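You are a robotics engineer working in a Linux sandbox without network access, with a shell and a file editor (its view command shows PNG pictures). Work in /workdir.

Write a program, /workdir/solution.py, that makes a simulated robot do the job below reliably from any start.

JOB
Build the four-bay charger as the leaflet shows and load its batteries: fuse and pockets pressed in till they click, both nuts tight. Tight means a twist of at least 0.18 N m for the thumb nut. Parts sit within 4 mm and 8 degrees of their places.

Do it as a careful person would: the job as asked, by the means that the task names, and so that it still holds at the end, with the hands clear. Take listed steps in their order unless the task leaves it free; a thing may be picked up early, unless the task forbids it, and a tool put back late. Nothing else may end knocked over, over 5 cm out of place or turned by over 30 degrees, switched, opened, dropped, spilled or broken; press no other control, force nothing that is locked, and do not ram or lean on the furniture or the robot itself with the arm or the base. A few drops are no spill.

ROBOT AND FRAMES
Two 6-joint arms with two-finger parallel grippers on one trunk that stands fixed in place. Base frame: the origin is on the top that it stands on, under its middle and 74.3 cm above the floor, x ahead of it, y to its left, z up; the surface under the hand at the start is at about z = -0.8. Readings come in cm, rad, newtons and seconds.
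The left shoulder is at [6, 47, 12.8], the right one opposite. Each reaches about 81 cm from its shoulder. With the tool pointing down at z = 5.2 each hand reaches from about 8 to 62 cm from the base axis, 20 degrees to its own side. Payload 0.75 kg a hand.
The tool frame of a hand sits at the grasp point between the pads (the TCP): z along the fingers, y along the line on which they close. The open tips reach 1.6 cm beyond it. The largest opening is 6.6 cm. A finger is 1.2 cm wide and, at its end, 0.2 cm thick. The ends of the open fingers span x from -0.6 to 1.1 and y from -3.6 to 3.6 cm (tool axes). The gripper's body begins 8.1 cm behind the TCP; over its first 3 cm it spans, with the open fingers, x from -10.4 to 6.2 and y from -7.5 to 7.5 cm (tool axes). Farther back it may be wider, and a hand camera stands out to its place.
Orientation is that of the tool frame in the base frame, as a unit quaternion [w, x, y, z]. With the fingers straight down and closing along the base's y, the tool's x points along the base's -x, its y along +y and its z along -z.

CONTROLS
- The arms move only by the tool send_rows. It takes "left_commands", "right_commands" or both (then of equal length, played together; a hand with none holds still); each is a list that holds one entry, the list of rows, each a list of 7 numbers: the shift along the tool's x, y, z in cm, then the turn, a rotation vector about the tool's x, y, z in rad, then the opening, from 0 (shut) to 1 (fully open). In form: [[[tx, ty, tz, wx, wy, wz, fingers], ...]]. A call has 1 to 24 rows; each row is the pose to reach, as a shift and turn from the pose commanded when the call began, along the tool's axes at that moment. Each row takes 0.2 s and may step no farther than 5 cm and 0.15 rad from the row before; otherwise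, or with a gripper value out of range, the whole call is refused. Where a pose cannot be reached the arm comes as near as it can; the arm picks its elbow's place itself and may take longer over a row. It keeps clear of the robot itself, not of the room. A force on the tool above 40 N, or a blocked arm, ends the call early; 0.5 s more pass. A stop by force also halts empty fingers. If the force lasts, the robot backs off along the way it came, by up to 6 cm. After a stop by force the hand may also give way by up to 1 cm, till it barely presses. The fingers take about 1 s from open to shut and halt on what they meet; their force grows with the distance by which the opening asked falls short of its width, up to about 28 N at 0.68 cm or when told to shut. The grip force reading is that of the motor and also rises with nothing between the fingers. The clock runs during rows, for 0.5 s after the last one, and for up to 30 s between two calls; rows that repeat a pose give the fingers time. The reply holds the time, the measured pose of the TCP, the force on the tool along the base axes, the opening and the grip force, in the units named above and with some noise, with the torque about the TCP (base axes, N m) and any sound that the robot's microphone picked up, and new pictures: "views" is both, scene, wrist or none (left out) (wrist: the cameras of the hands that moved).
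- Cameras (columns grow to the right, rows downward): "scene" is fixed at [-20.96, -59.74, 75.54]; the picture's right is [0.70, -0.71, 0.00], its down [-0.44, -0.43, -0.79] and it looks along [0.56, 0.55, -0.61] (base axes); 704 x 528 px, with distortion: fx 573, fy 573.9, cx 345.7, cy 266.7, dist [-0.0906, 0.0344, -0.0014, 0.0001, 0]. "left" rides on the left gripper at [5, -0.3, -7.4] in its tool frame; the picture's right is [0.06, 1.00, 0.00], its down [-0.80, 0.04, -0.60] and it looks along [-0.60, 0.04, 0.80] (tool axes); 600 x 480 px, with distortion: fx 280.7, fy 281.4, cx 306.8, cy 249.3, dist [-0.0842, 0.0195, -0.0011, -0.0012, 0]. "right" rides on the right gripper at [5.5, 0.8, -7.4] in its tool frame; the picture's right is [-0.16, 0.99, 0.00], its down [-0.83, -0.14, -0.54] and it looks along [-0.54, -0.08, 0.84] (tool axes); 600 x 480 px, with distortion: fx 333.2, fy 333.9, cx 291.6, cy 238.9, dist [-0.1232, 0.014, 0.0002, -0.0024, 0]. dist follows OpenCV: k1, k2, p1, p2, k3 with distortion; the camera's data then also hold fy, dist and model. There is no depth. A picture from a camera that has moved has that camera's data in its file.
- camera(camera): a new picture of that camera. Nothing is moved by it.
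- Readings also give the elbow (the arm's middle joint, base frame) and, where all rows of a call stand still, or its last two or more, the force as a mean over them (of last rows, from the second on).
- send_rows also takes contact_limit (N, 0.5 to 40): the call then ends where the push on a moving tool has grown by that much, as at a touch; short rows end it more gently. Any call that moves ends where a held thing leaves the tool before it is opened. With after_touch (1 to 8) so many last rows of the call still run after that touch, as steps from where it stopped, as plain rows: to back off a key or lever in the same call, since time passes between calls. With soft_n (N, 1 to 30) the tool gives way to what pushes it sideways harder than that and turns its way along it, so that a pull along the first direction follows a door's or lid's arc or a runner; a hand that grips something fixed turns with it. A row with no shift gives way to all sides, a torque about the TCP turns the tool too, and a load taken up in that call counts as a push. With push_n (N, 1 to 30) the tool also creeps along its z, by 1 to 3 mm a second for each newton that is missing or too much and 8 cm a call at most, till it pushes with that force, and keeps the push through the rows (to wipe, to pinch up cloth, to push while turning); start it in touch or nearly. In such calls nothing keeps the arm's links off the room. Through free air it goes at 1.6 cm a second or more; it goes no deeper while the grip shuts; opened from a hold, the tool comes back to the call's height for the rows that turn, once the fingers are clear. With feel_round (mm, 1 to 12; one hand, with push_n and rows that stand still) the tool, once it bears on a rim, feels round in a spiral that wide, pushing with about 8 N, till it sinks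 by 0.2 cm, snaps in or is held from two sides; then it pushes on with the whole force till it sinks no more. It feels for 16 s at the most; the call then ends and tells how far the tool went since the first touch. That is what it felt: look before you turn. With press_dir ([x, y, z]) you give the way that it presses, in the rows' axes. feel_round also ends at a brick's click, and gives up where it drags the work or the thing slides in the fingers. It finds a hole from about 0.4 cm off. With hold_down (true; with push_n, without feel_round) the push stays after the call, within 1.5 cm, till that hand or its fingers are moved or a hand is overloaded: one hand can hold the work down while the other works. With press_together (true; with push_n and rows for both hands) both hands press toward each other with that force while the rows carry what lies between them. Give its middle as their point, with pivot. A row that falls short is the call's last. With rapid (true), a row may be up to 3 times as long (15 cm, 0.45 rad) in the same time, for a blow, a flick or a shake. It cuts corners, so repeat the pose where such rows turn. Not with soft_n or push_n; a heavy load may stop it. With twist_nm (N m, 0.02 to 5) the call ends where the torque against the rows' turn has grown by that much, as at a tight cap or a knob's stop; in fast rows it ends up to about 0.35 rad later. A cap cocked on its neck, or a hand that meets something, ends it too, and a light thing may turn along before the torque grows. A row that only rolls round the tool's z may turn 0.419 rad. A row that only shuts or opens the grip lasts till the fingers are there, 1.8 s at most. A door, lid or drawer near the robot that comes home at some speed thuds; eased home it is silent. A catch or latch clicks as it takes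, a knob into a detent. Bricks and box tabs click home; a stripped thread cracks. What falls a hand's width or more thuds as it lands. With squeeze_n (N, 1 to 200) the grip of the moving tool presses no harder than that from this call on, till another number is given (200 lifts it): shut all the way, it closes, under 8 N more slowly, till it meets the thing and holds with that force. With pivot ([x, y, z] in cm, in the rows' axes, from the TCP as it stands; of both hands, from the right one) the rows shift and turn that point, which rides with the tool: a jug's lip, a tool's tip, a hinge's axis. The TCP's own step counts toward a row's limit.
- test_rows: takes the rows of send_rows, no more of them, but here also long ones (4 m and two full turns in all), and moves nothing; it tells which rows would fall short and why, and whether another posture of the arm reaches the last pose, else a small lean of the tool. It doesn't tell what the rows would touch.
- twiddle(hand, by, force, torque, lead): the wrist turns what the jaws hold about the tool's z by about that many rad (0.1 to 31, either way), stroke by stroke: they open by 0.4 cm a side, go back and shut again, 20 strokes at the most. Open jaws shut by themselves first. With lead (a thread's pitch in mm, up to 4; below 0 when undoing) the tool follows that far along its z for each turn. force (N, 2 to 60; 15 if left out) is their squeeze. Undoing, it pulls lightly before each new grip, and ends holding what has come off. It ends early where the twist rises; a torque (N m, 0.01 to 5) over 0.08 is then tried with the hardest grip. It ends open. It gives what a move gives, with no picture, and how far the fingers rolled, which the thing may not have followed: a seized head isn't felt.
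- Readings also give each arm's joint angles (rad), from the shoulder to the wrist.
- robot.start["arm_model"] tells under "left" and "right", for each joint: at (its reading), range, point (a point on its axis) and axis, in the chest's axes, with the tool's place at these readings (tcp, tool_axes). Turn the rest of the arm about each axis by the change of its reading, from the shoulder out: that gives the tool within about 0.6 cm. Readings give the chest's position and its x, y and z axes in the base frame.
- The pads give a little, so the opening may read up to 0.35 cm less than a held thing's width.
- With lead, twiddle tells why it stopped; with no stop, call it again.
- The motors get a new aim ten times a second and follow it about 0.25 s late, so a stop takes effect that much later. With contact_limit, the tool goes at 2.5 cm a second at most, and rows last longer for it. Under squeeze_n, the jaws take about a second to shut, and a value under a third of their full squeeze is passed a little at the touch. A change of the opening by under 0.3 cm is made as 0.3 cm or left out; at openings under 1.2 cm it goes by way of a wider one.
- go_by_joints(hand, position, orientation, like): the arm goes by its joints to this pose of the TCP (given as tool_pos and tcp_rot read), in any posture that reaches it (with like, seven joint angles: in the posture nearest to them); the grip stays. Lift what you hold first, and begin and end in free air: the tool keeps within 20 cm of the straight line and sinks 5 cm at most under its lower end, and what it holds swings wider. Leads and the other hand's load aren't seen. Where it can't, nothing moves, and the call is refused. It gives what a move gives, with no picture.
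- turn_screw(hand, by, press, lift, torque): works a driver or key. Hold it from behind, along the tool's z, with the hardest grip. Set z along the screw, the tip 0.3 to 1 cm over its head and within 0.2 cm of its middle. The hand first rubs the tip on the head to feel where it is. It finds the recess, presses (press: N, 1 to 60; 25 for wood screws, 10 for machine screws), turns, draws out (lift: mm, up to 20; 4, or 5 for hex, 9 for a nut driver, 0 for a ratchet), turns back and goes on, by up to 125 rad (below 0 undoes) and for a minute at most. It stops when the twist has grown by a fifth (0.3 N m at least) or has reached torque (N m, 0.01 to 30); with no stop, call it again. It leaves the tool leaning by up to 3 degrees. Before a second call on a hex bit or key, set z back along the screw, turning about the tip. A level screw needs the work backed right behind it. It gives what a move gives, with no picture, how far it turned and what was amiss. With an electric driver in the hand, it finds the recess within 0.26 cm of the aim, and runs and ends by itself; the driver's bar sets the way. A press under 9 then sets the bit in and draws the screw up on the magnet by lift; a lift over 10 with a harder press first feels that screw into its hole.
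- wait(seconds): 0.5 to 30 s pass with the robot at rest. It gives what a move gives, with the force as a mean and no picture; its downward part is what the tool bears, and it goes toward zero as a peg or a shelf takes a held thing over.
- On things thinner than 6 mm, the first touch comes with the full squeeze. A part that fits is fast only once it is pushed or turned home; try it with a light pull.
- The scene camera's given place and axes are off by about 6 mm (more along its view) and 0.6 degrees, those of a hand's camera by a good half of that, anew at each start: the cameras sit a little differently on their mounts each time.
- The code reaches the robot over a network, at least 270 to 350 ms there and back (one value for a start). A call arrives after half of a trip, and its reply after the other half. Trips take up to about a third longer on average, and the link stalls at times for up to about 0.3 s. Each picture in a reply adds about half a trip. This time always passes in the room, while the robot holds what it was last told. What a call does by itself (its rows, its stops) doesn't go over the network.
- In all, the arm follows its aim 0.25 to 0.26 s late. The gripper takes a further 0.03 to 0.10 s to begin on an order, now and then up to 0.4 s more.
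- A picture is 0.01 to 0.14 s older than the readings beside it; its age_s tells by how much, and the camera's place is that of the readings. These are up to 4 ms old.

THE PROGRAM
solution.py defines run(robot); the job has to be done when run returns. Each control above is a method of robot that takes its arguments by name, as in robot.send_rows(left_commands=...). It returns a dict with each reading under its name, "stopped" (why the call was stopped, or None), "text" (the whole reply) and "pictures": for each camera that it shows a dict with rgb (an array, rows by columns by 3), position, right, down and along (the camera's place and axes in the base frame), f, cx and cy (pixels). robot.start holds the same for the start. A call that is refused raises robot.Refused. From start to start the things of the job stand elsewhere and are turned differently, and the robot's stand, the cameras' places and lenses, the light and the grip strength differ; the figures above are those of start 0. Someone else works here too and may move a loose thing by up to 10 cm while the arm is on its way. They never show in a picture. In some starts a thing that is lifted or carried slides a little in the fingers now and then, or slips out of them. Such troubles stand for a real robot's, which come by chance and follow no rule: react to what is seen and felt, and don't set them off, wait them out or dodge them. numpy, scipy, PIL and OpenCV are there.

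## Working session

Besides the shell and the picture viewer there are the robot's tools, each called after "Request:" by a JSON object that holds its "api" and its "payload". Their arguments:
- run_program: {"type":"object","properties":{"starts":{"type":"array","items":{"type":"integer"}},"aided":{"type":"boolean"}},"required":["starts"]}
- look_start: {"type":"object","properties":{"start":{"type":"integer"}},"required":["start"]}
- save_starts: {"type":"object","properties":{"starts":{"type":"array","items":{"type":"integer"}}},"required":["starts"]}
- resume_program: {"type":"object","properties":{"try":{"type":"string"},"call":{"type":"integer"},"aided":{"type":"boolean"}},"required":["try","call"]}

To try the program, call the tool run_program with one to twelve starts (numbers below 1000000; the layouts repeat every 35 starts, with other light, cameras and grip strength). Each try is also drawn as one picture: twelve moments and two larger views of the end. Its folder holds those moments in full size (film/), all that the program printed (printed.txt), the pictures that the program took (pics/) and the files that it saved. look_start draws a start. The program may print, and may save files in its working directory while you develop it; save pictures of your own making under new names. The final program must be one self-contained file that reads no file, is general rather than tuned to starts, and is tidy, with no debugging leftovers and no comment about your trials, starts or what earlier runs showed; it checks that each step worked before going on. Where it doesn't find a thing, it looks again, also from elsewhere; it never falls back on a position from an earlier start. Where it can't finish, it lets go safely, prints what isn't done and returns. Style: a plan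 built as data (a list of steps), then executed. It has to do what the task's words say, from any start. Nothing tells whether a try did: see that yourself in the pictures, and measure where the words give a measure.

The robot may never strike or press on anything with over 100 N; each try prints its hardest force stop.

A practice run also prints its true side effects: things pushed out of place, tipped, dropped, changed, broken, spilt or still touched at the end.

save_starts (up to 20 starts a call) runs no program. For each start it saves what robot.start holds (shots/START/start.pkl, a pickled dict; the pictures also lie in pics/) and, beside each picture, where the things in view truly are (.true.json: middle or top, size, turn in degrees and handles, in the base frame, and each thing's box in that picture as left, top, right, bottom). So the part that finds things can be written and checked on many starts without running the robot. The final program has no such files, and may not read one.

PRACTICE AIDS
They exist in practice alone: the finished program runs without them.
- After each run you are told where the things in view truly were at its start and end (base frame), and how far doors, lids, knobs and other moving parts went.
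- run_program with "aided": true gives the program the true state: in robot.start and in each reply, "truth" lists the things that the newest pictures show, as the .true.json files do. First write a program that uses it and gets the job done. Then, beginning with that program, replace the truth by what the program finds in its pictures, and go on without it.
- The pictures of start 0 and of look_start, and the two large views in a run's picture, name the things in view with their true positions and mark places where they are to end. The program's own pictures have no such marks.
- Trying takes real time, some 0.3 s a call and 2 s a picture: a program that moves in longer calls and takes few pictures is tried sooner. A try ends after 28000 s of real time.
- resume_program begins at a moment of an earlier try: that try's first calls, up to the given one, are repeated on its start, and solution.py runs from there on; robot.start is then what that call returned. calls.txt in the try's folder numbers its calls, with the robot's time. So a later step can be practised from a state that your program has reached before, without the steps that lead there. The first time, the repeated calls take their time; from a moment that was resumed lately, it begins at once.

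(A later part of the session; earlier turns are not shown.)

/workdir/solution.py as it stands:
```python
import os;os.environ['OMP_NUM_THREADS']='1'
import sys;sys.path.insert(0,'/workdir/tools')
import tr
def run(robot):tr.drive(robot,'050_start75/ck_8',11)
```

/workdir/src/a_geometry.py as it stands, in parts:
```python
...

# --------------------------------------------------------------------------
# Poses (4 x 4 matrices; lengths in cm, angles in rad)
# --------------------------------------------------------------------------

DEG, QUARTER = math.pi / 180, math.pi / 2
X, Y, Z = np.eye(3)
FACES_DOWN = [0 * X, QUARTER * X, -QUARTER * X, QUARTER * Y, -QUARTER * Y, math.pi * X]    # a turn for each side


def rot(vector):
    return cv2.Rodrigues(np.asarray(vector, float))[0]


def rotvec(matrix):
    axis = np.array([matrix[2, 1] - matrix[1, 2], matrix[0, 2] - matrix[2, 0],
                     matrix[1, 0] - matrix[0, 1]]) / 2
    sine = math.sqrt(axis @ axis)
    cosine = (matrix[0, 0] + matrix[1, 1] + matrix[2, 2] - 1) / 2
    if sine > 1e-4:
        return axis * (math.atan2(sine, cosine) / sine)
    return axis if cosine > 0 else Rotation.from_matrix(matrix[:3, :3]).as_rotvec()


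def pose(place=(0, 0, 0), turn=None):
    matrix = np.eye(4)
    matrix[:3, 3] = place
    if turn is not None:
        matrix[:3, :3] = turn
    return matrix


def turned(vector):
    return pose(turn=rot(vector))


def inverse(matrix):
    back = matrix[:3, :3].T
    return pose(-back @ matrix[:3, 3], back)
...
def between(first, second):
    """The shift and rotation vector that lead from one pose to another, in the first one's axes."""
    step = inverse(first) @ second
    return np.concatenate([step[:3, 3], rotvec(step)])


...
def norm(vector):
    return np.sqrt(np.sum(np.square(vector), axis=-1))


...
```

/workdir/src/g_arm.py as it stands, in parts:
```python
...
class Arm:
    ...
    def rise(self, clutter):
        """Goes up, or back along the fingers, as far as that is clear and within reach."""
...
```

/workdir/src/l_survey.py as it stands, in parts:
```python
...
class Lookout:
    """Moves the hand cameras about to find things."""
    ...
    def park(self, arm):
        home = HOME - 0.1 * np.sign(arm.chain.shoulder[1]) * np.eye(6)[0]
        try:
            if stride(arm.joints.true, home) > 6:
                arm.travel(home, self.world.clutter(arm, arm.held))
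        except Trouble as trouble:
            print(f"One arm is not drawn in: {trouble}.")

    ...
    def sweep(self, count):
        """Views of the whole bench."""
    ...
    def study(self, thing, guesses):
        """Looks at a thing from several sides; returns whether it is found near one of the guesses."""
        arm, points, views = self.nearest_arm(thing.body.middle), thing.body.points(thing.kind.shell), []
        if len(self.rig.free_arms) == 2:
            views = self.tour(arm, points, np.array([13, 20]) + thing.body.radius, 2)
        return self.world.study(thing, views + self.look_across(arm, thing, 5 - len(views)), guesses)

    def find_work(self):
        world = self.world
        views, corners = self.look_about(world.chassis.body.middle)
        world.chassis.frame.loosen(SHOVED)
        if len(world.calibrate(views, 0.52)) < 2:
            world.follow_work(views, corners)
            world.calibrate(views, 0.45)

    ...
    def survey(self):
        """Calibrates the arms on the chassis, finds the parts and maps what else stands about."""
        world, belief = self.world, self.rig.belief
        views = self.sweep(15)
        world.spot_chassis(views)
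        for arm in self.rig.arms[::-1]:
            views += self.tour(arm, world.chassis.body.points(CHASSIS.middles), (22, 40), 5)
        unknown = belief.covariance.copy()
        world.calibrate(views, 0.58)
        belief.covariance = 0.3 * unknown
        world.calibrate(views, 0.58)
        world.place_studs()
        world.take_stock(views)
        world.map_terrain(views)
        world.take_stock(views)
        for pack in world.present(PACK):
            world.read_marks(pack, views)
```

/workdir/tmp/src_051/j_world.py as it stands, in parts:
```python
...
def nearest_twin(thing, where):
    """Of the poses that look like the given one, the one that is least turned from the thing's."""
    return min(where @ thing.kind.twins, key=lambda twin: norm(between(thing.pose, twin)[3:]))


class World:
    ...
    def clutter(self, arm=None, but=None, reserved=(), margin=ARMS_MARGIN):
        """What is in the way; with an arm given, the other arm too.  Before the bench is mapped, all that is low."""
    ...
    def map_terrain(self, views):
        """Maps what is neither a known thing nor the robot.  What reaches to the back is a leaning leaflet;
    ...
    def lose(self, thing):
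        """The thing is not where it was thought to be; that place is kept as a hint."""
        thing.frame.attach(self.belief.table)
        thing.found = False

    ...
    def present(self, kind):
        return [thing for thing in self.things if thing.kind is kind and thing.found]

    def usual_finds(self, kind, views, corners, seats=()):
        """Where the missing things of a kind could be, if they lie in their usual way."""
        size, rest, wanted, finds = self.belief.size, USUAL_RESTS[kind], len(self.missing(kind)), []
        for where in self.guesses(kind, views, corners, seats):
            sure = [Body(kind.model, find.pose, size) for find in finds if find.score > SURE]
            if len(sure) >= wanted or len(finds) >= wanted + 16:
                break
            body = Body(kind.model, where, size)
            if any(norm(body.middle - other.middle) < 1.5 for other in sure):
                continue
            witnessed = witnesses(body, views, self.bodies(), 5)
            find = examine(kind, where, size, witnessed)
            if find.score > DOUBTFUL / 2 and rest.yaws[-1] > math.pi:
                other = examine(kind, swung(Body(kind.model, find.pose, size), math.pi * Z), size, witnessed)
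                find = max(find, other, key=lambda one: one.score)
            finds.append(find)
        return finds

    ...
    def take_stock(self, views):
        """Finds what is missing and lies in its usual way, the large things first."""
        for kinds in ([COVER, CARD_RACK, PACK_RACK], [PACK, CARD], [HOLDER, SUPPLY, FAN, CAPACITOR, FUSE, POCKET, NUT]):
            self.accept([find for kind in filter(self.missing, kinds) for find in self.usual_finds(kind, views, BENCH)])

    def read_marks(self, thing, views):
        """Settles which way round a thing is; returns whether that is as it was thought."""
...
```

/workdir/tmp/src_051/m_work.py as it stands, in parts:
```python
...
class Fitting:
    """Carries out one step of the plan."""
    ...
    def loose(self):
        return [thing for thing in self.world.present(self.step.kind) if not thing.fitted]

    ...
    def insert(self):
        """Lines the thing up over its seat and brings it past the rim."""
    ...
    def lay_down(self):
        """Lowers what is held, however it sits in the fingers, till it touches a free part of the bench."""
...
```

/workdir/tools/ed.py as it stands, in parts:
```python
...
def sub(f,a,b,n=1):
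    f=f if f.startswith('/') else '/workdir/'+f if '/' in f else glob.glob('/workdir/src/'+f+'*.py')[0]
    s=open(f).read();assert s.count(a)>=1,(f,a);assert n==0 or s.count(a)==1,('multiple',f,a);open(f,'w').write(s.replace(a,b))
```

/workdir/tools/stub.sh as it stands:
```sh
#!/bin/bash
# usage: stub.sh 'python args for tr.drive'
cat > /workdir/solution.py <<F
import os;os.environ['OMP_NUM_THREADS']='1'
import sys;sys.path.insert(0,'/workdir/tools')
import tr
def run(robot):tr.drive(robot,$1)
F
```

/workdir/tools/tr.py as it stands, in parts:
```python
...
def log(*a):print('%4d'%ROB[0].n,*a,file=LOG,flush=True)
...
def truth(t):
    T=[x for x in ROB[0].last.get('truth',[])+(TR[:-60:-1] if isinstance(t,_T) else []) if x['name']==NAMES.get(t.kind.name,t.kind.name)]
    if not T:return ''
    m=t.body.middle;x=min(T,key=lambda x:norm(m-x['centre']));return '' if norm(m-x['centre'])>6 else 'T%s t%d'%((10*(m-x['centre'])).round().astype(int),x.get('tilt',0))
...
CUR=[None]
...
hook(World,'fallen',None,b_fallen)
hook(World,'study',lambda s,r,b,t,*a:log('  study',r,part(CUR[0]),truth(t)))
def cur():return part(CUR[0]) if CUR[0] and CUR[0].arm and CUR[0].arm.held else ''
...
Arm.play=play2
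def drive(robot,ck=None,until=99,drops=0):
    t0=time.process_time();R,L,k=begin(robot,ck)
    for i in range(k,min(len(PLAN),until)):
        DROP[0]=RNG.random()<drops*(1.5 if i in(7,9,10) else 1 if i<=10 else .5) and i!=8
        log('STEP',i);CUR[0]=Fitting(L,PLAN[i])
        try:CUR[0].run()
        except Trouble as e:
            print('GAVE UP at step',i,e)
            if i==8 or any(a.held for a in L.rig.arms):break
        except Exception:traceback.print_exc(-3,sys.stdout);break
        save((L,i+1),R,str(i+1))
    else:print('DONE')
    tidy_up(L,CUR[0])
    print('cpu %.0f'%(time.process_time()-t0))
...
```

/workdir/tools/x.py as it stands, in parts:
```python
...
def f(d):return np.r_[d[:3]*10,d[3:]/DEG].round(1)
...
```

```bash
cd /workdir/tools && cat > /tmp/t.py <<'F'
from ed import sub
sub('l_','''        world.map_terrain(views)
        world.take_stock(views)
        for pack in world.present(PACK):
            world.read_marks(pack, views)
''','''        world.map_terrain(views)
        self.complete_stock(views)

    def complete_stock(self, views):
        self.world.take_stock(views)
        for pack in self.world.loose(PACK):
            self.world.read_marks(pack, views)

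    def review(self):
        """Looks anew where the work and the loose parts are."""
        self.find_work()
        views = self.sweep(15)
        for part in [thing for kind in PINCH_SITES for thing in self.world.loose(kind)]:
            if not self.world.study(part, views, [part.pose]):
                self.world.lose(part)
        self.complete_stock(views)
''')
sub('j_','''    def usual_finds(self''','''    def loose(self, kind):
        return [thing for thing in self.present(kind) if not thing.fitted]

    def usual_finds(self''')
sub('m_','''        return [thing for thing in self.world.present(self.step.kind) if not thing.fitted]''','''        return self.world.loose(self.step.kind)''')
open('/workdir/src/n_run.py','w').write('''# --------------------------------------------------------------------------
# Carrying out the plan
# --------------------------------------------------------------------------

ATTEMPTS = 3    # how often the plan is taken up, each time after a look round the bench


def tidy_up(lookout, fitting):
    """Sets down what a hand still holds, and takes both hands away."""
    for arm in sorted(lookout.rig.arms, key=lambda one: not one.held) * 3:
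        try:
            if arm.held:
                fitting.lay_down()
            arm.rise(lookout.world.clutter(arm))
            lookout.park(arm)
        except FAULTS as trouble:
            print(f"While tidying up: {trouble}.")


def run(robot):
    lookout, fitting, waiting = Lookout(World(Rig(robot))), None, list(PLAN)
    for _ in range(ATTEMPTS):
        look_round = lookout.review if lookout.world.terrain else lookout.survey
        try:
            look_round()
            while waiting:
                fitting = Fitting(lookout, waiting[0])
                fitting.run()
                waiting.pop(0)
        except FAULTS as trouble:
            print(f"Held up: {trouble}.")
        tidy_up(lookout, fitting)
        if not waiting:
            print("The charger is built and loaded.")
            return
    print(f"Not fitted: {', '.join(step.kind.name for step in waiting)}.")
''')
sub('tools/tr.py','''        except Trouble as e:
            print('GAVE UP at step',i,e)
            if i==8 or any(a.held for a in L.rig.arms):break
''','''        except Trouble as e:
            print('REVIEW at step',i,e)
            try:tidy_up(L,CUR[0]);rev(L);CUR[0]=Fitting(L,PLAN[i]);CUR[0].TRIES=16;CUR[0].run()
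            except FAULTS as e:
                print('GAVE UP at step',i,e)
                if i==8 or any(a.held for a in L.rig.arms):break
''')
sub('tools/tr.py','''        log('STEP',i);CUR''','''        if i==RV:rev(L)
        log('STEP',i);CUR''')
sub('tools/tr.py','''def drive(robot,ck=None,until=99,drops=0):
''','''def rev(L):
    B=[t.pose.copy() for t in L.world.things];L.review()
    log('!! REVIEWED',[(t.kind.name,f(between(nearest_twin(t,b),t.pose)) if t.found else 'lost') for t,b in zip(L.world.things,B) if not t.found or norm(between(nearest_twin(t,b),t.pose)*(1,1,1,3,3,3))>.3])
def drive(robot,ck=None,until=99,drops=0,rv=0):
    RV=RNG.integers(1,17) if RNG.random()<rv else -1
''')
sub('tools/tr.py',"log('  study',r,part(CUR[0]),truth(t))","log('  study',r,part(CUR[0]) if CUR[0] and CUR[0].thing is t and CUR[0].move else t.kind.name,truth(t))")
F
python3 - < /tmp/t.py; python3 unused.py; cat rp.py | head -40; cat t_sv.py | head -20
```

```text
def lower
def screw
"""offline replay from a checkpoint: L,k,R=start(run,step); stops with End at call `until`"""
from calls import *
class End(Exception):pass
class Play:
    class Refused(Exception):pass
    def __init__(s,run,until=1e9):s.L=list(numbered(run));s.n=0;s.until=until;s.i=None;s.start=rec.unpack(rec.load('/workdir/runs/%s/rec.pkl'%run)[0][2])
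    def __getattr__(s,c):
        def g(**a):
            if s.i is None:s.i=min([i+1 for i,e in enumerate(s.L) if e[0]==s.n] or [0])
            if s.n>=s.until or s.i>=len(s.L):raise End()
            n,m,_,o=s.L[s.i];s.i+=1;assert m==c,(n,m,c);s.n=n
            if isinstance(o,str):raise s.Refused(o)
            s.last=o;return rec.unpack(o)
        return g
def start(run,step,until=1e9):
    R=Play(run,until);L,k=restore(glob.glob('/workdir/runs/%s/ck_%d_*.pkl'%(run,step))[0],R);return L,k,R
def upto(run,step,until):
    L,k,R=start(run,step,until);F=Fitting(L,PLAN[k])
    try:F.run()
    except End:pass
    return F
def wrap(cls,name,fn):
    g=getattr(cls,name)
    def w(s,*a,**k):r=g(s,*a,**k);fn(s,r,*a,**k);return r
    setattr(cls,name,w)
def terrain_map(W,k=7):
    H=W.terrain.heights;im=cv2.applyColorMap(np.clip(H*9,0,255).astype(np.uint8),cv2.COLORMAP_JET);im[H==0]=255
    im=cv2.resize(im,None,fx=k,fy=k,interpolation=cv2.INTER_NEAREST)
    for t in W.things:
        if t.found:cv2.polylines(im,[cv2.convexHull((((t.body.points(t.kind.model.corners)[:,:2]-Terrain.CELLS[0,0]+.5)*k)[:,::-1]).astype(np.int32))],True,(0,0,0),1)
    return np.ascontiguousarray(im[::-1,::-1])
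def why(W,t):
    P=Planner(W,t);print(t.kind.name,t.pose[:3,3],'taking',np.isfinite(P.taking).sum(1),P.taking.min(1))
    tools=t.pose@P.grips.poses
    for k in np.argsort(tools[:,2,2])[:12:2]:
      for a in W.rig.arms:
        q=a.chain.solve(tools[k]);b=np.vstack([placed_balls(tools[k],a.hand_balls(P.grips.widths[k]+.9)),a.limb_balls(q)]);g=W.terrain.gaps(b);g2=Clutter([P.clutter.boxes]).gaps(b)
        if a.chain.room(q)>-.1:print('  ',a.side,'room %.2f terrain %.2f(%d) boxes %.2f(%d) floor %.2f'%(a.chain.room(q),g.min(),g.argmin(),g2.min(),g2.argmin(),(b[:,2]-b[:,3]-W.floor).min()))
Arm.aim_age=0
"""replays a run's survey; caches (L,views) in tmp/S_RUN.pkl"""
from rp import *
def survey(run):
    R=Play(run);L=Lookout(World(Rig(R)));V=[]
    g=World.map_terrain
    World.map_terrain=lambda s,v:(V.extend(v),g(s,v))
    L.survey();World.map_terrain=g;return L,V,R
```

```bash
cd /workdir/tools && ./stub.sh "None,99,0.08,1" && OMP_NUM_THREADS=1 python3 -c "import os;os.chdir('/tmp');import sys;sys.path.insert(0,'/workdir/tools');import tr;print('ok')"
```

```text
ok
```

Request:
{"api": "run_program", "payload": {"starts": [105,106], "aided": true}}

```text
start 105: the program ran to its end; ended at 2844 s after 1388 calls; force stops 0; side effects: none; picture: runs/052_start105/film.png
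truly, at the start (base frame, cm): charger chassis middle [29.0, 18.4, 2.9], turned -86.0 degrees; power supply middle [20.7, -16.5, 0.9], turned 172.0 degrees; circuit card middle [46.1, 21.4, 1.8], turned 87.0 degrees; circuit card middle [45.9, 17.7, 1.8], turned 87.0 degrees; circuit card middle [45.6, 14.1, 1.8], turned -92.0 degrees; circuit card middle [45.3, 11.9, 1.8], turned 88.0 degrees; cooling fan middle [17.2, 4.0, 1.2], turned 64.0 degrees; capacitor middle [6.4, 6.5, 1.0], turned 129.0 degrees; charger cover middle [43.5, 46.3, 3.1], turned -81.0 degrees; training pack middle [30.6, -9.8, 3.5], turned 82.0 degrees; training pack middle [35.3, -10.4, 3.5], turned -100.0 degrees; training pack middle [39.9, -11.1, 3.5], turned 82.0 degrees; training pack middle [44.5, -11.7, 3.5], turned 82.0 degrees; fuse middle [46.9, 29.2, -0.4], turned -12.0 degrees; thumb nut middle [62.5, -6.7, 0.0], turned -23.0 degrees; thumb nut middle [55.0, -7.4, 0.0], turned -76.0 degrees
truly, at the end (base frame, cm): charger chassis middle [28.9, 18.4, 2.9], turned -85.0 degrees; charger cover middle [28.9, 18.4, 3.9], turned -85.0 degrees; training pack middle [33.2, 22.9, 9.4], turned -85.0 degrees; training pack middle [23.8, 22.0, 9.4], turned -86.0 degrees; training pack middle [33.9, 14.7, 9.4], turned -85.0 degrees; training pack middle [24.6, 13.8, 9.4], turned -85.0 degrees; thumb nut middle [29.7, 9.5, 6.2], turned 147.0 degrees; thumb nut middle [28.1, 27.3, 6.2], turned 163.0 degrees; battery pocket middle [23.7, 22.1, 6.3], turned 95.0 degrees; battery pocket middle [24.5, 13.8, 6.3], turned -85.0 degrees; battery pocket middle [33.2, 22.9, 6.3], turned 95.0 degrees; battery pocket middle [34.0, 14.7, 6.3], turned 95.0 degrees; copper sleeve middle [30.6,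 -39.0, 1.7], turned -35.0 degrees; clamp disc middle [38.4, -44.8, -0.1], turned -40.0 degrees; knurled collar middle [39.9, -35.2, -0.1], turned 91.0 degrees; cross hub middle [24.4, -34.2, 0.0], turned -137.0 degrees
DONE
cpu 301

start 106: the program ran to its end; ended at 2631 s after 1239 calls; force stops 0; side effects: none; picture: runs/052_start106/film.png
truly, at the start (base frame, cm): charger chassis middle [33.6, 3.1, 3.3], turned -79.0 degrees; power supply middle [51.1, -36.1, 1.2], turned -12.0 degrees; circuit card middle [45.5, 16.1, 2.1], turned 98.0 degrees; circuit card middle [46.1, 12.4, 2.1], turned 98.0 degrees; circuit card middle [46.6, 8.6, 2.1], turned 98.0 degrees; circuit card middle [47.1, 4.9, 2.1], turned 98.0 degrees; cooling fan middle [26.0, -17.2, 1.5], turned -87.0 degrees; capacitor middle [15.0, -17.9, 1.3], turned -157.0 degrees; charger cover middle [39.3, 40.7, 3.5], turned -5.0 degrees; training pack middle [31.7, -24.9, 3.9], turned -99.0 degrees; training pack middle [36.5, -25.6, 3.9], turned 81.0 degrees; training pack middle [41.3, -26.4, 3.9], turned 81.0 degrees; training pack middle [46.0, -27.2, 3.9], turned 81.0 degrees; fuse middle [12.3, -7.3, -0.1], turned 64.0 degrees; thumb nut middle [57.0, -18.2, 0.3], turned 61.0 degrees; thumb nut middle [55.6, -22.2, 0.3], turned -111.0 degrees
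truly, at the end (base frame, cm): charger chassis middle [33.4, 3.1, 3.3], turned -79.0 degrees; charger cover middle [33.3, 3.0, 4.3], turned -79.0 degrees; training pack middle [27.7, 6.4, 10.0], turned -79.0 degrees; training pack middle [37.3, 8.1, 10.0], turned -79.0 degrees; training pack middle [39.0, -0.3, 10.0], turned -79.0 degrees; training pack middle [29.4, -2.1, 10.0], turned -79.0 degrees; thumb nut middle [35.1, -6.0, 6.7], turned -75.0 degrees; thumb nut middle [31.6, 12.2, 6.7], turned -130.0 degrees; battery pocket middle [27.7, 6.3, 6.8], turned -79.0 degrees; battery pocket middle [39.0, -0.3, 6.8], turned 101.0 degrees; battery pocket middle [29.3, -2.2, 6.8], turned 101.0 degrees; battery pocket middle [37.4, 8.2, 6.8], turned -79.0 degrees; cross hub middle [34.1, -44.1, 0.3], turned -67.0 degrees; loading coil middle [46.4, -41.3, 1.8], turned 48.0 degrees; clamp disc middle [34.4, -53.9, 0.1], turned -53.0 degrees; knurled collar middle [44.0, -48.2, 0.1], turned 147.0 degrees
1089 The pack: it slipped in the fingers.
DONE
cpu 249
```

```bash
cd /workdir; for r in 052_start105 052_start106; do grep -E "REVIEWED|  study" runs/$r/log.txt | cut -c1-260; done
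```

```text
 401   study True fan T[ 0  2 -6] t0
 401   study True fuse T[ 0  3 -4] t90
 401   study True cover T[ 1  3 -5] t0
 401   study True nut T[ 2  0 -6] t0
 401   study True pocket 
 401   study True pocket 
 401   study True pocket 
 401   study True pocket 
 401   study True pack T[ 0  1 -5] t0
 401   study True pack T[ 0  1 -4] t0
 401   study True pack T[ 1  0 -5] t0
 401   study True pack T[ 1  2 -4] t0
 401 !! REVIEWED [('pocket', array([-2.5, -1.2, -1.6,  0.3,  0.4,  0.7])), ('pocket', array([ 3.8,  1.2,  1.4, -0.1, -0.2, -1.9])), ('pocket', array([-2.7,  3.1, -4.7,  1.4,  0.5,  0.5])), ('nut', array([626.9, -66.1,  -0.6,  -0.1,  -0.6,   4. ]))]
 448   study True [ 1.3  0.1 -0.4 -0.1 -0.5 -0.2] F[ 5 -2 -1] w6.60 T[ 0  1 -3] t0
 888   study True pocket 
 888   study True pocket 
 888   study True pocket 
 888   study True pack T[-5 -2  1] t0
 888   study True pack T[-5 -2 -2] t0
 888   study True pack T[-4 -1 -3] t0
 888   study True pack T[-5 -2 -2] t0
 888 !! REVIEWED [('pocket', array([-3.6,  2.7,  0.7,  0.1,  0.9, -0.4])), ('pocket', array([-2.6, -2.2, -2.3,  0.4,  0.3, -0.6]))]
```

```bash
cd /workdir/tools && ./stub.sh "None,99,0.08" && cp -r ../src ../tmp/src_053
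```

```text
(no output)
```

Request:
{"api": "run_program", "payload": {"starts": [107,109,110,111,112,113,114,115,116,117,118,119], "aided": true}}

```text
start 107: the program ran to its end; ended at 2291 s after 1164 calls; force stops 0; side effects: none; picture: runs/053_start107/film.png
truly, at the start (base frame, cm): charger chassis middle [31.0, -2.5, 3.3], turned -85.0 degrees; power supply middle [28.4, 21.5, 1.4], turned 16.0 degrees; circuit card middle [46.3, 6.1, 2.3], turned 110.0 degrees; circuit card middle [47.4, 2.9, 2.3], turned 110.0 degrees; circuit card middle [48.6, -0.3, 2.3], turned 110.0 degrees; circuit card middle [49.8, -3.5, 2.3], turned 110.0 degrees; cooling fan middle [48.2, -23.1, 1.7], turned -13.0 degrees; capacitor middle [55.3, -30.3, 1.5], turned 131.0 degrees; charger cover middle [44.5, 20.0, 3.5], turned -88.0 degrees; training pack middle [23.0, -38.0, 3.9], turned 52.0 degrees; training pack middle [26.4, -40.7, 3.9], turned 52.0 degrees; training pack middle [29.8, -43.4, 3.9], turned 52.0 degrees; training pack middle [33.2, -46.1, 3.9], turned 52.0 degrees; fuse middle [32.5, -18.0, 0.2], turned -31.0 degrees; thumb nut middle [19.8, -7.8, 0.6], turned -159.0 degrees; thumb nut middle [41.1, -47.4, 0.6], turned 138.0 degrees
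truly, at the end (base frame, cm): charger chassis middle [30.4, -2.6, 3.3], turned -86.0 degrees; charger cover middle [30.5, -2.7, 4.2], turned -86.0 degrees; training pack middle [26.4, -6.9, 9.4], turned -86.0 degrees; training pack middle [34.6, 1.4, 9.4], turned -86.0 degrees; training pack middle [35.1, -6.3, 9.4], turned -86.0 degrees; training pack middle [25.8, 0.9, 9.4], turned -85.0 degrees; thumb nut middle [29.8, 5.7, 6.3], turned 165.0 degrees; thumb nut middle [31.0, -10.9, 6.3], turned 58.0 degrees; battery pocket middle [25.8, 0.8, 6.4], turned 94.0 degrees; battery pocket middle [26.3, -6.9, 6.4], turned -86.0 degrees; battery pocket middle [34.6, 1.5, 6.4], turned 94.0 degrees; battery pocket middle [35.2, -6.2, 6.4], turned 94.0 degrees; battery holder middle [28.1, -42.1, 0.9], turned -38.0 degrees; cross hub middle [21.8, -54.6, 0.8], turned -105.0 degrees; knurled collar middle [39.8, -58.8, 0.5], turned 125.0 degrees; copper sleeve middle [30.0, -65.1, 2.6], turned -106.0 degrees
167 The card: the fingers came down on something.
DONE
cpu 201

start 109: the program ran to its end; ended at 2646 s after 1320 calls; force stops 0; side effects: none; picture: runs/053_start109/film.png
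truly, at the start (base frame, cm): charger chassis middle [25.2, 0.7, 2.8], turned 84.0 degrees; power supply middle [3.2, 27.4, 0.8], turned -136.0 degrees; circuit card middle [43.8, 3.6, 1.7], turned 101.0 degrees; circuit card middle [44.5, 1.5, 1.7], turned 99.0 degrees; circuit card middle [45.2, -3.4, 1.7], turned 101.0 degrees; circuit card middle [45.9, -6.9, 1.7], turned 101.0 degrees; cooling fan middle [40.5, -16.9, 1.1], turned 58.0 degrees; capacitor middle [54.2, -20.8, 0.9], turned -153.0 degrees; charger cover middle [38.4, 27.1, 2.9], turned -116.0 degrees; training pack middle [26.3, -31.9, 3.4], turned -91.0 degrees; training pack middle [30.9, -31.8, 3.4], turned 91.0 degrees; training pack middle [35.4, -31.7, 3.4], turned 91.0 degrees; training pack middle [40.0, -31.6, 3.4], turned 91.0 degrees; fuse middle [26.1, -16.7, -0.4], turned -152.0 degrees; thumb nut middle [37.2, -10.3, -0.1], turned 106.0 degrees; thumb nut middle [20.1, -18.7, -0.1], turned 137.0 degrees
truly, at the end (base frame, cm): charger chassis middle [24.7, 1.0, 2.8], turned 85.0 degrees; charger cover middle [24.7, 1.0, 3.7], turned 85.0 degrees; training pack middle [19.9, -2.6, 9.1], turned 85.0 degrees; training pack middle [29.0, -3.5, 9.1], turned 86.0 degrees; training pack middle [20.4, 5.5, 9.1], turned 85.0 degrees; training pack middle [29.8, 4.7, 9.1], turned 85.0 degrees; thumb nut middle [25.4, 9.7, 5.9], turned -85.0 degrees; thumb nut middle [24.0, -7.7, 5.9], turned -54.0 degrees; battery pocket middle [29.7, 4.6, 6.1], turned -94.0 degrees; battery pocket middle [29.1, -3.4, 6.1], turned -95.0 degrees; battery pocket middle [20.4, 5.4, 6.1], turned -95.0 degrees; battery pocket middle [19.8, -2.7, 6.1], turned 86.0 degrees; loading coil middle [38.4, -45.4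, 1.6], turned 38.0 degrees; knurled collar middle [35.2, -52.3, -0.2], turned 80.0 degrees; cross hub middle [20.6, -48.8, 0.0], turned -49.0 degrees; battery holder middle [33.0, -31.8, 0.2], turned 1.0 degrees
146 The card: it slipped in the fingers.
DONE
cpu 292

start 110: the program ran to its end; ended at 2322 s after 1203 calls; force stops 0; side effects: none; picture: runs/053_start110/film.png
truly, at the start (base frame, cm): charger chassis middle [29.7, -0.2, 3.1], turned -86.0 degrees; power supply middle [12.8, 5.3, 1.2], turned 87.0 degrees; circuit card middle [48.5, 11.1, 2.1], turned 69.0 degrees; circuit card middle [47.2, 7.9, 2.1], turned 69.0 degrees; circuit card middle [45.9, 4.6, 2.1], turned 69.0 degrees; circuit card middle [44.6, 1.3, 2.1], turned 69.0 degrees; cooling fan middle [16.2, -22.2, 1.5], turned 8.0 degrees; capacitor middle [57.6, -22.5, 1.2], turned -20.0 degrees; charger cover middle [47.6, 38.6, 3.3], turned -149.0 degrees; training pack middle [29.2, -35.3, 3.7], turned 114.0 degrees; training pack middle [33.3, -33.5, 3.7], turned 114.0 degrees; training pack middle [37.3, -31.6, 3.7], turned 114.0 degrees; training pack middle [41.4, -29.8, 3.7], turned 114.0 degrees; fuse middle [22.6, -31.1, 0.0], turned -98.0 degrees; thumb nut middle [13.2, -2.0, 0.3], turned 148.0 degrees; thumb nut middle [46.2, -22.6, 0.3], turned -83.0 degrees
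truly, at the end (base frame, cm): charger chassis middle [29.2, -0.2, 3.1], turned -86.0 degrees; charger cover middle [29.2, -0.2, 4.1], turned -86.0 degrees; training pack middle [24.2, 3.5, 9.4], turned -86.0 degrees; training pack middle [33.4, 4.1, 9.4], turned -86.0 degrees; training pack middle [34.1, -3.8, 9.4], turned -86.0 degrees; training pack middle [24.8, -4.4, 9.4], turned -87.0 degrees; thumb nut middle [28.6, 8.3, 6.2], turned 74.0 degrees; thumb nut middle [29.8, -8.7, 6.2], turned 125.0 degrees; battery pocket middle [24.9, -4.5, 6.4], turned -86.0 degrees; battery pocket middle [34.0, -3.9, 6.4], turned 94.0 degrees; battery pocket middle [24.3, 3.5, 6.4], turned 94.0 degrees; battery pocket middle [33.5, 4.1, 6.4], turned 93.0 degrees; knurled collar middle [38.7, -39.8, 0.2], turned 32.0 degrees; cross hub middle [22.9, -44.4, 0.4], turned -93.0 degrees; copper sleeve middle [29.5, -58.7, 2.3], turned -31.0 degrees; clamp disc middle [37.8, -53.8, 0.2], turned -61.0 degrees
597 The nut: it slipped in the fingers.
DONE
cpu 221

start 111: the program ran to its end; ended at 2223 s after 1103 calls; force stops 0; side effects: none; picture: runs/053_start111/film.png
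truly, at the start (base frame, cm): charger chassis middle [20.0, 23.6, 2.8], turned -154.0 degrees; power supply middle [37.6, 48.4, 0.9], turned 79.0 degrees; circuit card middle [47.2, 24.2, 1.8], turned 57.0 degrees; circuit card middle [45.3, 21.2, 1.8], turned 57.0 degrees; circuit card middle [43.4, 18.2, 1.8], turned 57.0 degrees; circuit card middle [41.5, 15.2, 1.8], turned 57.0 degrees; cooling fan middle [29.0, 38.9, 1.2], turned -95.0 degrees; capacitor middle [37.6, 33.1, 0.9], turned 167.0 degrees; charger cover middle [52.0, 51.5, 3.0], turned -112.0 degrees; training pack middle [18.2, -6.6, 3.4], turned 56.0 degrees; training pack middle [21.9, -9.2, 3.4], turned 56.0 degrees; training pack middle [25.7, -11.8, 3.4], turned 56.0 degrees; training pack middle [29.5, -14.3, 3.4], turned 56.0 degrees; fuse middle [48.5, 0.3, -0.4], turned -128.0 degrees; thumb nut middle [26.3, 11.6, 0.0], turned -12.0 degrees; thumb nut middle [32.8, 13.1, 0.0], turned 28.0 degrees
truly, at the end (base frame, cm): charger chassis middle [19.7, 23.8, 2.8], turned -155.0 degrees; charger cover middle [19.7, 23.8, 3.8], turned 25.0 degrees; training pack middle [25.3, 21.4, 9.2], turned -155.0 degrees; training pack middle [21.4, 29.8, 9.2], turned -155.0 degrees; training pack middle [18.1, 17.9, 9.2], turned -155.0 degrees; training pack middle [14.0, 26.4, 9.2], turned -155.0 degrees; thumb nut middle [27.6, 27.5, 6.0], turned 13.0 degrees; thumb nut middle [11.9, 20.1, 6.0], turned 53.0 degrees; battery pocket middle [21.4, 29.8, 6.1], turned 26.0 degrees; battery pocket middle [18.0, 17.9, 6.1], turned -155.0 degrees; battery pocket middle [14.1, 26.3, 6.1], turned 25.0 degrees; battery pocket middle [25.4, 21.4, 6.1], turned 25.0 degrees; leaflet middle [53.8, -49.8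, 12.2], turned -100.0 degrees; insulator middle [39.9, -36.6, 0.2], turned -142.0 degrees; clamp disc middle [24.3, -31.0, -0.1], turned -131.0 degrees; knurled collar middle [37.1, -21.7, -0.1], turned 72.0 degrees
356 The fuse: it slipped in the fingers.
DONE
cpu 219

start 112: the program ran to its end; ended at 2460 s after 1245 calls; force stops 0; side effects: none; picture: runs/053_start112/film.png
truly, at the start (base frame, cm): charger chassis middle [26.8, 13.8, 2.9], turned -84.0 degrees; power supply middle [30.3, -6.0, 1.0], turned -137.0 degrees; circuit card middle [40.1, 26.4, 1.8], turned 81.0 degrees; circuit card middle [39.6, 23.0, 1.8], turned 81.0 degrees; circuit card middle [39.1, 19.7, 1.8], turned 81.0 degrees; circuit card middle [39.6, 17.4, 1.8], turned -95.0 degrees; cooling fan middle [48.0, -11.7, 1.3], turned 168.0 degrees; capacitor middle [38.5, 5.9, 1.0], turned 24.0 degrees; charger cover middle [34.9, 55.8, 3.0], turned -76.0 degrees; training pack middle [27.1, -24.1, 3.4], turned 90.0 degrees; training pack middle [31.4, -24.1, 3.4], turned 90.0 degrees; training pack middle [35.7, -24.1, 3.4], turned 90.0 degrees; training pack middle [40.1, -24.1, 3.4], turned 90.0 degrees; fuse middle [40.3, 1.9, -0.2], turned -92.0 degrees; thumb nut middle [41.8, -11.0, 0.1], turned -115.0 degrees; thumb nut middle [23.3, 0.5, 0.1], turned -137.0 degrees
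truly, at the end (base frame, cm): charger chassis middle [26.6, 13.9, 2.9], turned -84.0 degrees; charger cover middle [26.6, 13.8, 3.8], turned 96.0 degrees; training pack middle [30.7, 18.1, 8.9], turned -84.0 degrees; training pack middle [21.9, 17.3, 8.9], turned -84.0 degrees; training pack middle [31.5, 10.5, 8.9], turned -85.0 degrees; training pack middle [22.7, 9.6, 8.9], turned -84.0 degrees; thumb nut middle [27.4, 5.7, 5.9], turned -172.0 degrees; thumb nut middle [25.8, 22.2, 5.9], turned 131.0 degrees; battery pocket middle [22.6, 9.6, 6.0], turned 96.0 degrees; battery pocket middle [31.4, 10.4, 6.0], turned -85.0 degrees; battery pocket middle [21.9, 17.3, 6.0], turned 96.0 degrees; battery pocket middle [30.7, 18.1, 6.0], turned -84.0 degrees; copper sleeve middle [24.3, -51.6, 2.1], turned -116.0 degrees; clamp disc middle [33.9, -45.6, 0.1], turned -101.0 degrees; insulator middle [42.6, -41.0, 0.3], turned -89.0 degrees; knurled collar middle [36.9, -33.5, 0.1], turned 67.0 degrees
435 The nut: it slipped in the fingers.
DONE
cpu 267

start 113: the program ran to its end; ended at 2338 s after 1186 calls; force stops 0; side effects: none; picture: runs/053_start113/film.png
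truly, at the start (base frame, cm): charger chassis middle [19.4, -6.0, 2.5], turned 59.0 degrees; power supply middle [18.6, 30.0, 0.6], turned -85.0 degrees; circuit card middle [50.3, 6.5, 1.5], turned 74.0 degrees; circuit card middle [49.4, 3.2, 1.5], turned 74.0 degrees; circuit card middle [48.4, -0.1, 1.5], turned 74.0 degrees; circuit card middle [47.4, -3.5, 1.5], turned 74.0 degrees; cooling fan middle [11.1, -32.8, 0.9], turned 97.0 degrees; capacitor middle [39.0, -20.9, 0.7], turned 15.0 degrees; charger cover middle [46.1, 25.3, 2.7], turned -93.0 degrees; training pack middle [34.0, -36.5, 3.1], turned 92.0 degrees; training pack middle [38.4, -36.4, 3.1], turned 92.0 degrees; training pack middle [42.8, -36.2, 3.1], turned 92.0 degrees; training pack middle [47.2, -36.0, 3.1], turned 92.0 degrees; fuse middle [26.1, -45.4, -0.6], turned 71.0 degrees; thumb nut middle [19.1, -28.2, -0.2], turned 31.0 degrees; thumb nut middle [48.7, -19.7, -0.2], turned 132.0 degrees
truly, at the end (base frame, cm): charger chassis middle [19.7, -6.0, 2.5], turned 59.0 degrees; charger cover middle [19.8, -6.1, 3.5], turned -121.0 degrees; training pack middle [13.8, -7.1, 8.7], turned 60.0 degrees; training pack middle [21.6, -11.8, 8.7], turned 59.0 degrees; training pack middle [17.9, -0.4, 8.7], turned 59.0 degrees; training pack middle [25.6, -5.0, 8.7], turned 59.0 degrees; thumb nut middle [15.4, -13.2, 5.6], turned -107.0 degrees; thumb nut middle [24.0, 1.3, 5.6], turned 53.0 degrees; battery pocket middle [13.9, -7.2, 5.7], turned 60.0 degrees; battery pocket middle [25.6, -5.0, 5.7], turned 60.0 degrees; battery pocket middle [21.6, -11.7, 5.7], turned -121.0 degrees; battery pocket middle [17.9, -0.4, 5.7], turned 59.0 degrees; loading coil middle [40.7,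 -52.4, 1.7], turned 99.0 degrees; knurled collar middle [31.1, -51.1, -0.3], turned 106.0 degrees; battery holder middle [40.6, -36.3, 0.1], turned 2.0 degrees; cross hub middle [19.3, -51.1, -0.1], turned -49.0 degrees
419 The cover: it is not where it was.
DONE
cpu 212

start 114: the program ran to its end; ended at 2741 s after 1347 calls; force stops 0; side effects: none; picture: runs/053_start114/film.png
truly, at the start (base frame, cm): charger chassis middle [20.4, -3.9, 3.0], turned -35.0 degrees; power supply middle [26.5, -19.4, 1.1], turned -3.0 degrees; circuit card middle [40.9, -1.6, 1.9], turned -103.0 degrees; circuit card middle [40.0, -5.0, 1.9], turned 75.0 degrees; circuit card middle [39.9, -7.3, 1.9], turned -106.0 degrees; circuit card middle [38.3, -11.6, 1.9], turned 75.0 degrees; cooling fan middle [35.7, -41.8, 1.3], turned 39.0 degrees; capacitor middle [42.6, -25.8, 1.1], turned -166.0 degrees; charger cover middle [42.4, 26.1, 3.1], turned -95.0 degrees; training pack middle [22.0, -34.8, 3.5], turned 96.0 degrees; training pack middle [26.4, -34.4, 3.5], turned 96.0 degrees; training pack middle [30.7, -34.0, 3.5], turned 96.0 degrees; training pack middle [35.1, -33.5, 3.5], turned 96.0 degrees; fuse middle [40.8, -40.4, -0.1], turned -76.0 degrees; thumb nut middle [2.8, -32.9, 0.2], turned -162.0 degrees; thumb nut middle [1.3, -20.6, 0.2], turned -91.0 degrees
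truly, at the end (base frame, cm): charger chassis middle [19.9, -4.6, 3.0], turned -35.0 degrees; charger cover middle [19.9, -4.6, 3.9], turned -35.0 degrees; training pack middle [25.7, -3.2, 9.1], turned -34.0 degrees; training pack middle [19.3, 1.2, 9.1], turned -35.0 degrees; training pack middle [14.2, -6.0, 9.1], turned -35.0 degrees; training pack middle [20.6, -10.5, 9.1], turned -35.0 degrees; thumb nut middle [26.7, -9.4, 6.0], turned 14.0 degrees; thumb nut middle [13.0, 0.2, 6.0], turned 90.0 degrees; battery pocket middle [14.2, -6.0, 6.1], turned 145.0 degrees; battery pocket middle [19.3, 1.3, 6.1], turned 145.0 degrees; battery pocket middle [20.6, -10.5, 6.1], turned -35.0 degrees; battery pocket middle [25.7, -3.1, 6.1], turned -35.0 degrees; knurled collar middle [33.4, -51.0, 0.2], turned 50.0 degrees; loading coil middle [42.8, -51.9, 2.0], turned 71.0 degrees; battery holder middle [28.5, -34.2, 0.5], turned 6.0 degrees; cross hub middle [23.2, -54.4, 0.4], turned -100.0 degrees
198 The card: it slipped in the fingers.
345 The capacitor: it slipped in the fingers.
745 The nut: it is not to be found.
DONE
cpu 319

start 115: the program ran to its end; ended at 2910 s after 1364 calls; force stops 0; side effects: none; picture: runs/053_start115/film.png
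truly, at the start (base frame, cm): charger chassis middle [27.4, 0.5, 3.9], turned -94.0 degrees; power supply middle [42.2, -29.2, 1.8], turned 76.0 degrees; circuit card middle [43.6, 11.5, 2.7], turned 78.0 degrees; circuit card middle [42.6, 9.2, 2.7], turned 77.0 degrees; circuit card middle [41.8, 5.5, 2.7], turned 77.0 degrees; circuit card middle [40.9, 1.9, 2.7], turned 77.0 degrees; cooling fan middle [33.8, 18.5, 2.1], turned 91.0 degrees; capacitor middle [14.9, -2.4, 1.8], turned -179.0 degrees; charger cover middle [43.7, 32.6, 4.0], turned -84.0 degrees; training pack middle [11.7, -30.8, 4.5], turned 103.0 degrees; training pack middle [16.4, -29.7, 4.5], turned 103.0 degrees; training pack middle [21.1, -28.6, 4.5], turned 103.0 degrees; training pack middle [25.8, -27.6, 4.5], turned 103.0 degrees; fuse middle [28.9, -17.0, 0.5], turned 65.0 degrees; thumb nut middle [39.9, -2.9, 0.8], turned 79.0 degrees; thumb nut middle [40.3, -12.6, 0.8], turned -26.0 degrees
truly, at the end (base frame, cm): charger chassis middle [27.3, 0.5, 3.9], turned -94.0 degrees; charger cover middle [27.2, 0.4, 4.9], turned -94.0 degrees; training pack middle [22.0, -3.6, 10.6], turned -94.0 degrees; training pack middle [32.3, 4.3, 10.6], turned -94.0 degrees; training pack middle [22.6, 5.1, 10.6], turned -94.0 degrees; training pack middle [31.9, -4.3, 10.6], turned -93.0 degrees; thumb nut middle [26.7, -8.8, 7.2], turned 99.0 degrees; thumb nut middle [27.9, 9.7, 7.2], turned -100.0 degrees; battery pocket middle [22.0, -3.6, 7.3], turned 86.0 degrees; battery pocket middle [31.9, -4.2, 7.3], turned 86.0 degrees; battery pocket middle [22.6, 5.0, 7.3], turned -94.0 degrees; battery pocket middle [32.4, 4.4, 7.3], turned 86.0 degrees; loading coil middle [33.6, -47.3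, 2.4], turned 116.0 degrees; knurled collar middle [27.0, -52.7, 0.7], turned 141.0 degrees; cross hub middle [20.4, -43.5, 0.9], turned -56.0 degrees; insulator middle [41.6, -57.9, 0.9], turned -122.0 degrees
173 The card: it slipped in the fingers.
1244 The pack: it slipped in the fingers.
1282 The pack: it is the wrong way round.
DONE
cpu 283

start 116: the program ran to its end; ended at 2348 s after 1157 calls; force stops 0; side effects: none; picture: runs/053_start116/film.png
truly, at the start (base frame, cm): charger chassis middle [34.4, 3.2, 3.5], turned -80.0 degrees; power supply middle [23.0, 23.7, 1.6], turned -88.0 degrees; circuit card middle [48.5, 12.1, 2.4], turned 97.0 degrees; circuit card middle [49.0, 8.7, 2.4], turned -84.0 degrees; circuit card middle [49.4, 5.3, 2.4], turned 97.0 degrees; circuit card middle [49.9, 2.0, 2.4], turned 97.0 degrees; cooling fan middle [20.1, 11.0, 1.9], turned -148.0 degrees; capacitor middle [46.6, -7.7, 1.6], turned -176.0 degrees; charger cover middle [42.0, 26.8, 3.6], turned -81.0 degrees; training pack middle [21.4, -33.5, 4.0], turned 99.0 degrees; training pack middle [25.7, -32.8, 4.0], turned 99.0 degrees; training pack middle [30.0, -32.1, 4.0], turned 99.0 degrees; training pack middle [34.3, -31.3, 4.0], turned 99.0 degrees; fuse middle [25.5, -14.2, 0.4], turned 6.0 degrees; thumb nut middle [33.8, -12.6, 0.7], turned -163.0 degrees; thumb nut middle [13.6, -4.4, 0.7], turned 149.0 degrees
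truly, at the end (base frame, cm): charger chassis middle [34.0, 3.2, 3.5], turned -80.0 degrees; charger cover middle [34.0, 3.2, 4.4], turned 99.0 degrees; training pack middle [39.0, 0.2, 9.5], turned -81.0 degrees; training pack middle [30.2, -1.3, 9.5], turned -81.0 degrees; training pack middle [29.0, 6.3, 9.5], turned -81.0 degrees; training pack middle [37.6, 7.8, 9.5], turned -81.0 degrees; thumb nut middle [35.4, -5.0, 6.5], turned 161.0 degrees; battery pocket middle [30.2, -1.4, 6.6], turned -80.0 degrees; battery pocket middle [37.7, 7.8, 6.6], turned -81.0 degrees; battery pocket middle [28.9, 6.3, 6.6], turned 100.0 degrees; battery pocket middle [39.0, 0.1, 6.6], turned 100.0 degrees; knurled collar middle [37.2, -47.5, 0.7], turned 92.0 degrees; cross hub middle [24.8, -47.1, 0.9], turned -72.0 degrees; battery holder middle [27.9, -32.4, 1.0], turned 9.0 degrees; loading coil middle [49.9, -42.5, 2.6], turned 58.0 degrees; copper sleeve middle [28.8, -62.5, 2.4], turned -105.0 degrees
DONE
cpu 195

start 117: the program ran to its end; ended at 3330 s after 1615 calls; force stops 0; side effects: none; picture: runs/053_start117/film.png
truly, at the start (base frame, cm): charger chassis middle [22.0, 6.9, 3.6], turned -85.0 degrees; power supply middle [12.1, 33.3, 1.6], turned -142.0 degrees; circuit card middle [33.1, 19.0, 2.5], turned 104.0 degrees; circuit card middle [33.9, 15.6, 2.5], turned 104.0 degrees; circuit card middle [34.8, 12.1, 2.5], turned 106.0 degrees; circuit card middle [34.4, 9.7, 2.5], turned 101.0 degrees; cooling fan middle [19.1, -8.0, 1.9], turned -21.0 degrees; capacitor middle [9.4, -8.5, 1.6], turned 67.0 degrees; charger cover middle [36.3, 43.5, 3.7], turned 173.0 degrees; training pack middle [21.2, -25.7, 4.2],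 turned 90.0 degrees; training pack middle [25.8, -25.7, 4.2], turned 90.0 degrees; training pack middle [30.3, -25.7, 4.2], turned 90.0 degrees; training pack middle [34.9, -25.7, 4.2], turned 90.0 degrees; fuse middle [30.0, -6.8, 0.3], turned 149.0 degrees; thumb nut middle [16.1, -35.1, 0.7], turned -57.0 degrees; thumb nut middle [35.5, -16.2, 0.7], turned -18.0 degrees
truly, at the end (base frame, cm): charger chassis middle [21.7, 6.8, 3.6], turned -85.0 degrees; charger cover middle [21.7, 6.8, 4.5], turned 95.0 degrees; training pack middle [26.8, 3.2, 9.9], turned -85.0 degrees; training pack middle [16.8, 10.4, 9.9], turned -85.0 degrees; training pack middle [26.1, 11.3, 9.9], turned -85.0 degrees; training pack middle [17.4, 2.4, 9.9], turned -86.0 degrees; thumb nut middle [20.9, 15.5, 6.7], turned 23.0 degrees; battery pocket middle [16.8, 10.5, 6.8], turned 95.0 degrees; battery pocket middle [17.4, 2.4, 6.8], turned 95.0 degrees; battery pocket middle [26.0, 11.2, 6.8], turned -86.0 degrees; battery pocket middle [26.7, 3.1, 6.8], turned 95.0 degrees; loading coil middle [34.6, -40.4, 2.4], turned 131.0 degrees; knurled collar middle [28.6, -44.1, 0.6], turned 78.0 degrees; insulator middle [40.5, -46.3, 0.8], turned -42.0 degrees; clamp disc middle [25.5, -50.5, 0.6], turned -71.0 degrees; cross hub middle [21.8, -40.1, 0.9], turned -102.0 degrees
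141 The card: it slipped in the fingers.
281 The card: it is not where it was.
369 The card: it slipped in the fingers.
568 The fan: it slipped in the fingers.
680 The fuse: it slipped in the fingers.
1451 The pack: it slipped in the fingers.
DONE
cpu 446

start 118: the program ran to its end; ended at 2414 s after 1221 calls; force stops 0; side effects: none; picture: runs/053_start118/film.png
truly, at the start (base frame, cm): charger chassis middle [31.5, -7.9, 2.9], turned -99.0 degrees; power supply middle [47.7, 13.8, 0.9], turned -42.0 degrees; circuit card middle [46.0, 5.0, 1.8], turned 83.0 degrees; circuit card middle [45.6, 1.5, 1.8], turned 83.0 degrees; circuit card middle [45.6, -0.8, 1.8], turned 80.0 degrees; circuit card middle [43.9, -4.2, 1.8], turned 79.0 degrees; cooling fan middle [40.2, -21.4, 1.2], turned -90.0 degrees; capacitor middle [17.7, -33.2, 1.0], turned 76.0 degrees; charger cover middle [46.8, 36.7, 3.0], turned -156.0 degrees; training pack middle [24.1, -38.4, 3.5], turned 75.0 degrees; training pack middle [28.6, -39.6, 3.5], turned -105.0 degrees; training pack middle [33.0, -40.7, 3.5], turned 75.0 degrees; training pack middle [37.4, -41.9, 3.5], turned 75.0 degrees; fuse middle [12.5, -5.9, -0.3], turned -27.0 degrees; thumb nut middle [45.9, -29.2, 0.0], turned 116.0 degrees; thumb nut middle [24.9, -31.0, 0.0], turned -175.0 degrees
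truly, at the end (base frame, cm): charger chassis middle [31.4, -7.9, 2.9], turned -98.0 degrees; charger cover middle [31.3, -7.9, 3.8], turned 82.0 degrees; training pack middle [36.6, -4.5, 9.3], turned -98.0 degrees; training pack middle [35.5, -12.6, 9.3], turned -98.0 degrees; training pack middle [27.3, -3.2, 9.3], turned -97.0 degrees; training pack middle [26.1, -11.3, 9.3], turned -98.0 degrees; thumb nut middle [30.2, -16.6, 6.1], turned -90.0 degrees; thumb nut middle [32.6, 0.8, 6.1], turned -21.0 degrees; battery pocket middle [36.5, -4.5, 6.2], turned 82.0 degrees; battery pocket middle [26.2, -11.3, 6.2], turned 82.0 degrees; battery pocket middle [27.3, -3.3, 6.2], turned 82.0 degrees; battery pocket middle [35.4, -12.6, 6.2], turned -97.0 degrees; loading coil middle [37.8, -52.6, 1.7], turned 136.0 degrees; battery holder middle [30.8, -40.1, 0.3], turned -15.0 degrees; knurled collar middle [32.6, -57.0, -0.1], turned 134.0 degrees; cross hub middle [21.4, -52.8, 0.1], turned -55.0 degrees
DONE
cpu 224

start 119: the program ran to its end; ended at 2460 s after 1213 calls; force stops 0; side effects: none; picture: runs/053_start119/film.png
truly, at the start (base frame, cm): charger chassis middle [18.2, -0.1, 3.6], turned -177.0 degrees; power supply middle [26.5, -20.3, 1.5], turned -80.0 degrees; circuit card middle [40.8, 2.6, 2.4], turned 115.0 degrees; circuit card middle [42.5, -0.9, 2.4], turned 115.0 degrees; circuit card middle [43.1, -3.3, 2.4], turned 117.0 degrees; circuit card middle [44.4, -6.8, 2.4], turned 120.0 degrees; cooling fan middle [17.7, -23.1, 1.8], turned -98.0 degrees; capacitor middle [13.4, -18.7, 1.5], turned 173.0 degrees; charger cover middle [43.3, 24.3, 3.7], turned -86.0 degrees; training pack middle [44.4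, -31.9, 4.2], turned 121.0 degrees; training pack middle [48.5, -29.3, 4.2], turned 123.0 degrees; training pack middle [52.6, -26.7, 4.2], turned 123.0 degrees; training pack middle [56.6, -24.1, 4.2], turned 125.0 degrees; fuse middle [27.6, -31.3, 0.2], turned -43.0 degrees; thumb nut middle [50.4, -0.2, 0.5], turned 33.0 degrees; thumb nut middle [40.6, -40.4, 0.5], turned -152.0 degrees
truly, at the end (base frame, cm): charger chassis middle [18.1, -0.8, 3.6], turned -175.0 degrees; charger cover middle [18.0, -0.8, 4.6], turned 5.0 degrees; training pack middle [22.7, -5.4, 10.3], turned -176.0 degrees; training pack middle [21.9, 4.5, 10.3], turned -175.0 degrees; training pack middle [14.1, -6.1, 10.3], turned -175.0 degrees; training pack middle [13.3, 3.9, 10.3], turned -176.0 degrees; thumb nut middle [8.8, -1.5, 6.9], turned 161.0 degrees; thumb nut middle [27.3, 0.0, 6.9], turned 179.0 degrees; battery pocket middle [13.3, 3.8, 7.1], turned 5.0 degrees; battery pocket middle [22.7, -5.4, 7.1], turned -175.0 degrees; battery pocket middle [14.1, -6.1, 7.1], turned -175.0 degrees; battery pocket middle [21.9, 4.5, 7.1], turned -175.0 degrees; cross hub middle [29.0, -50.7, 0.5], turned -47.0 degrees; knurled collar middle [36.1, -51.3, 0.3], turned 60.0 degrees; loading coil middle [47.8, -42.4, 2.1], turned 123.0 degrees; copper sleeve middle [35.0, -61.1, 2.2], turned -63.0 degrees
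160 The card: it came down on the rim.
447 The cover: it is not where it was.
DONE
cpu 243
```

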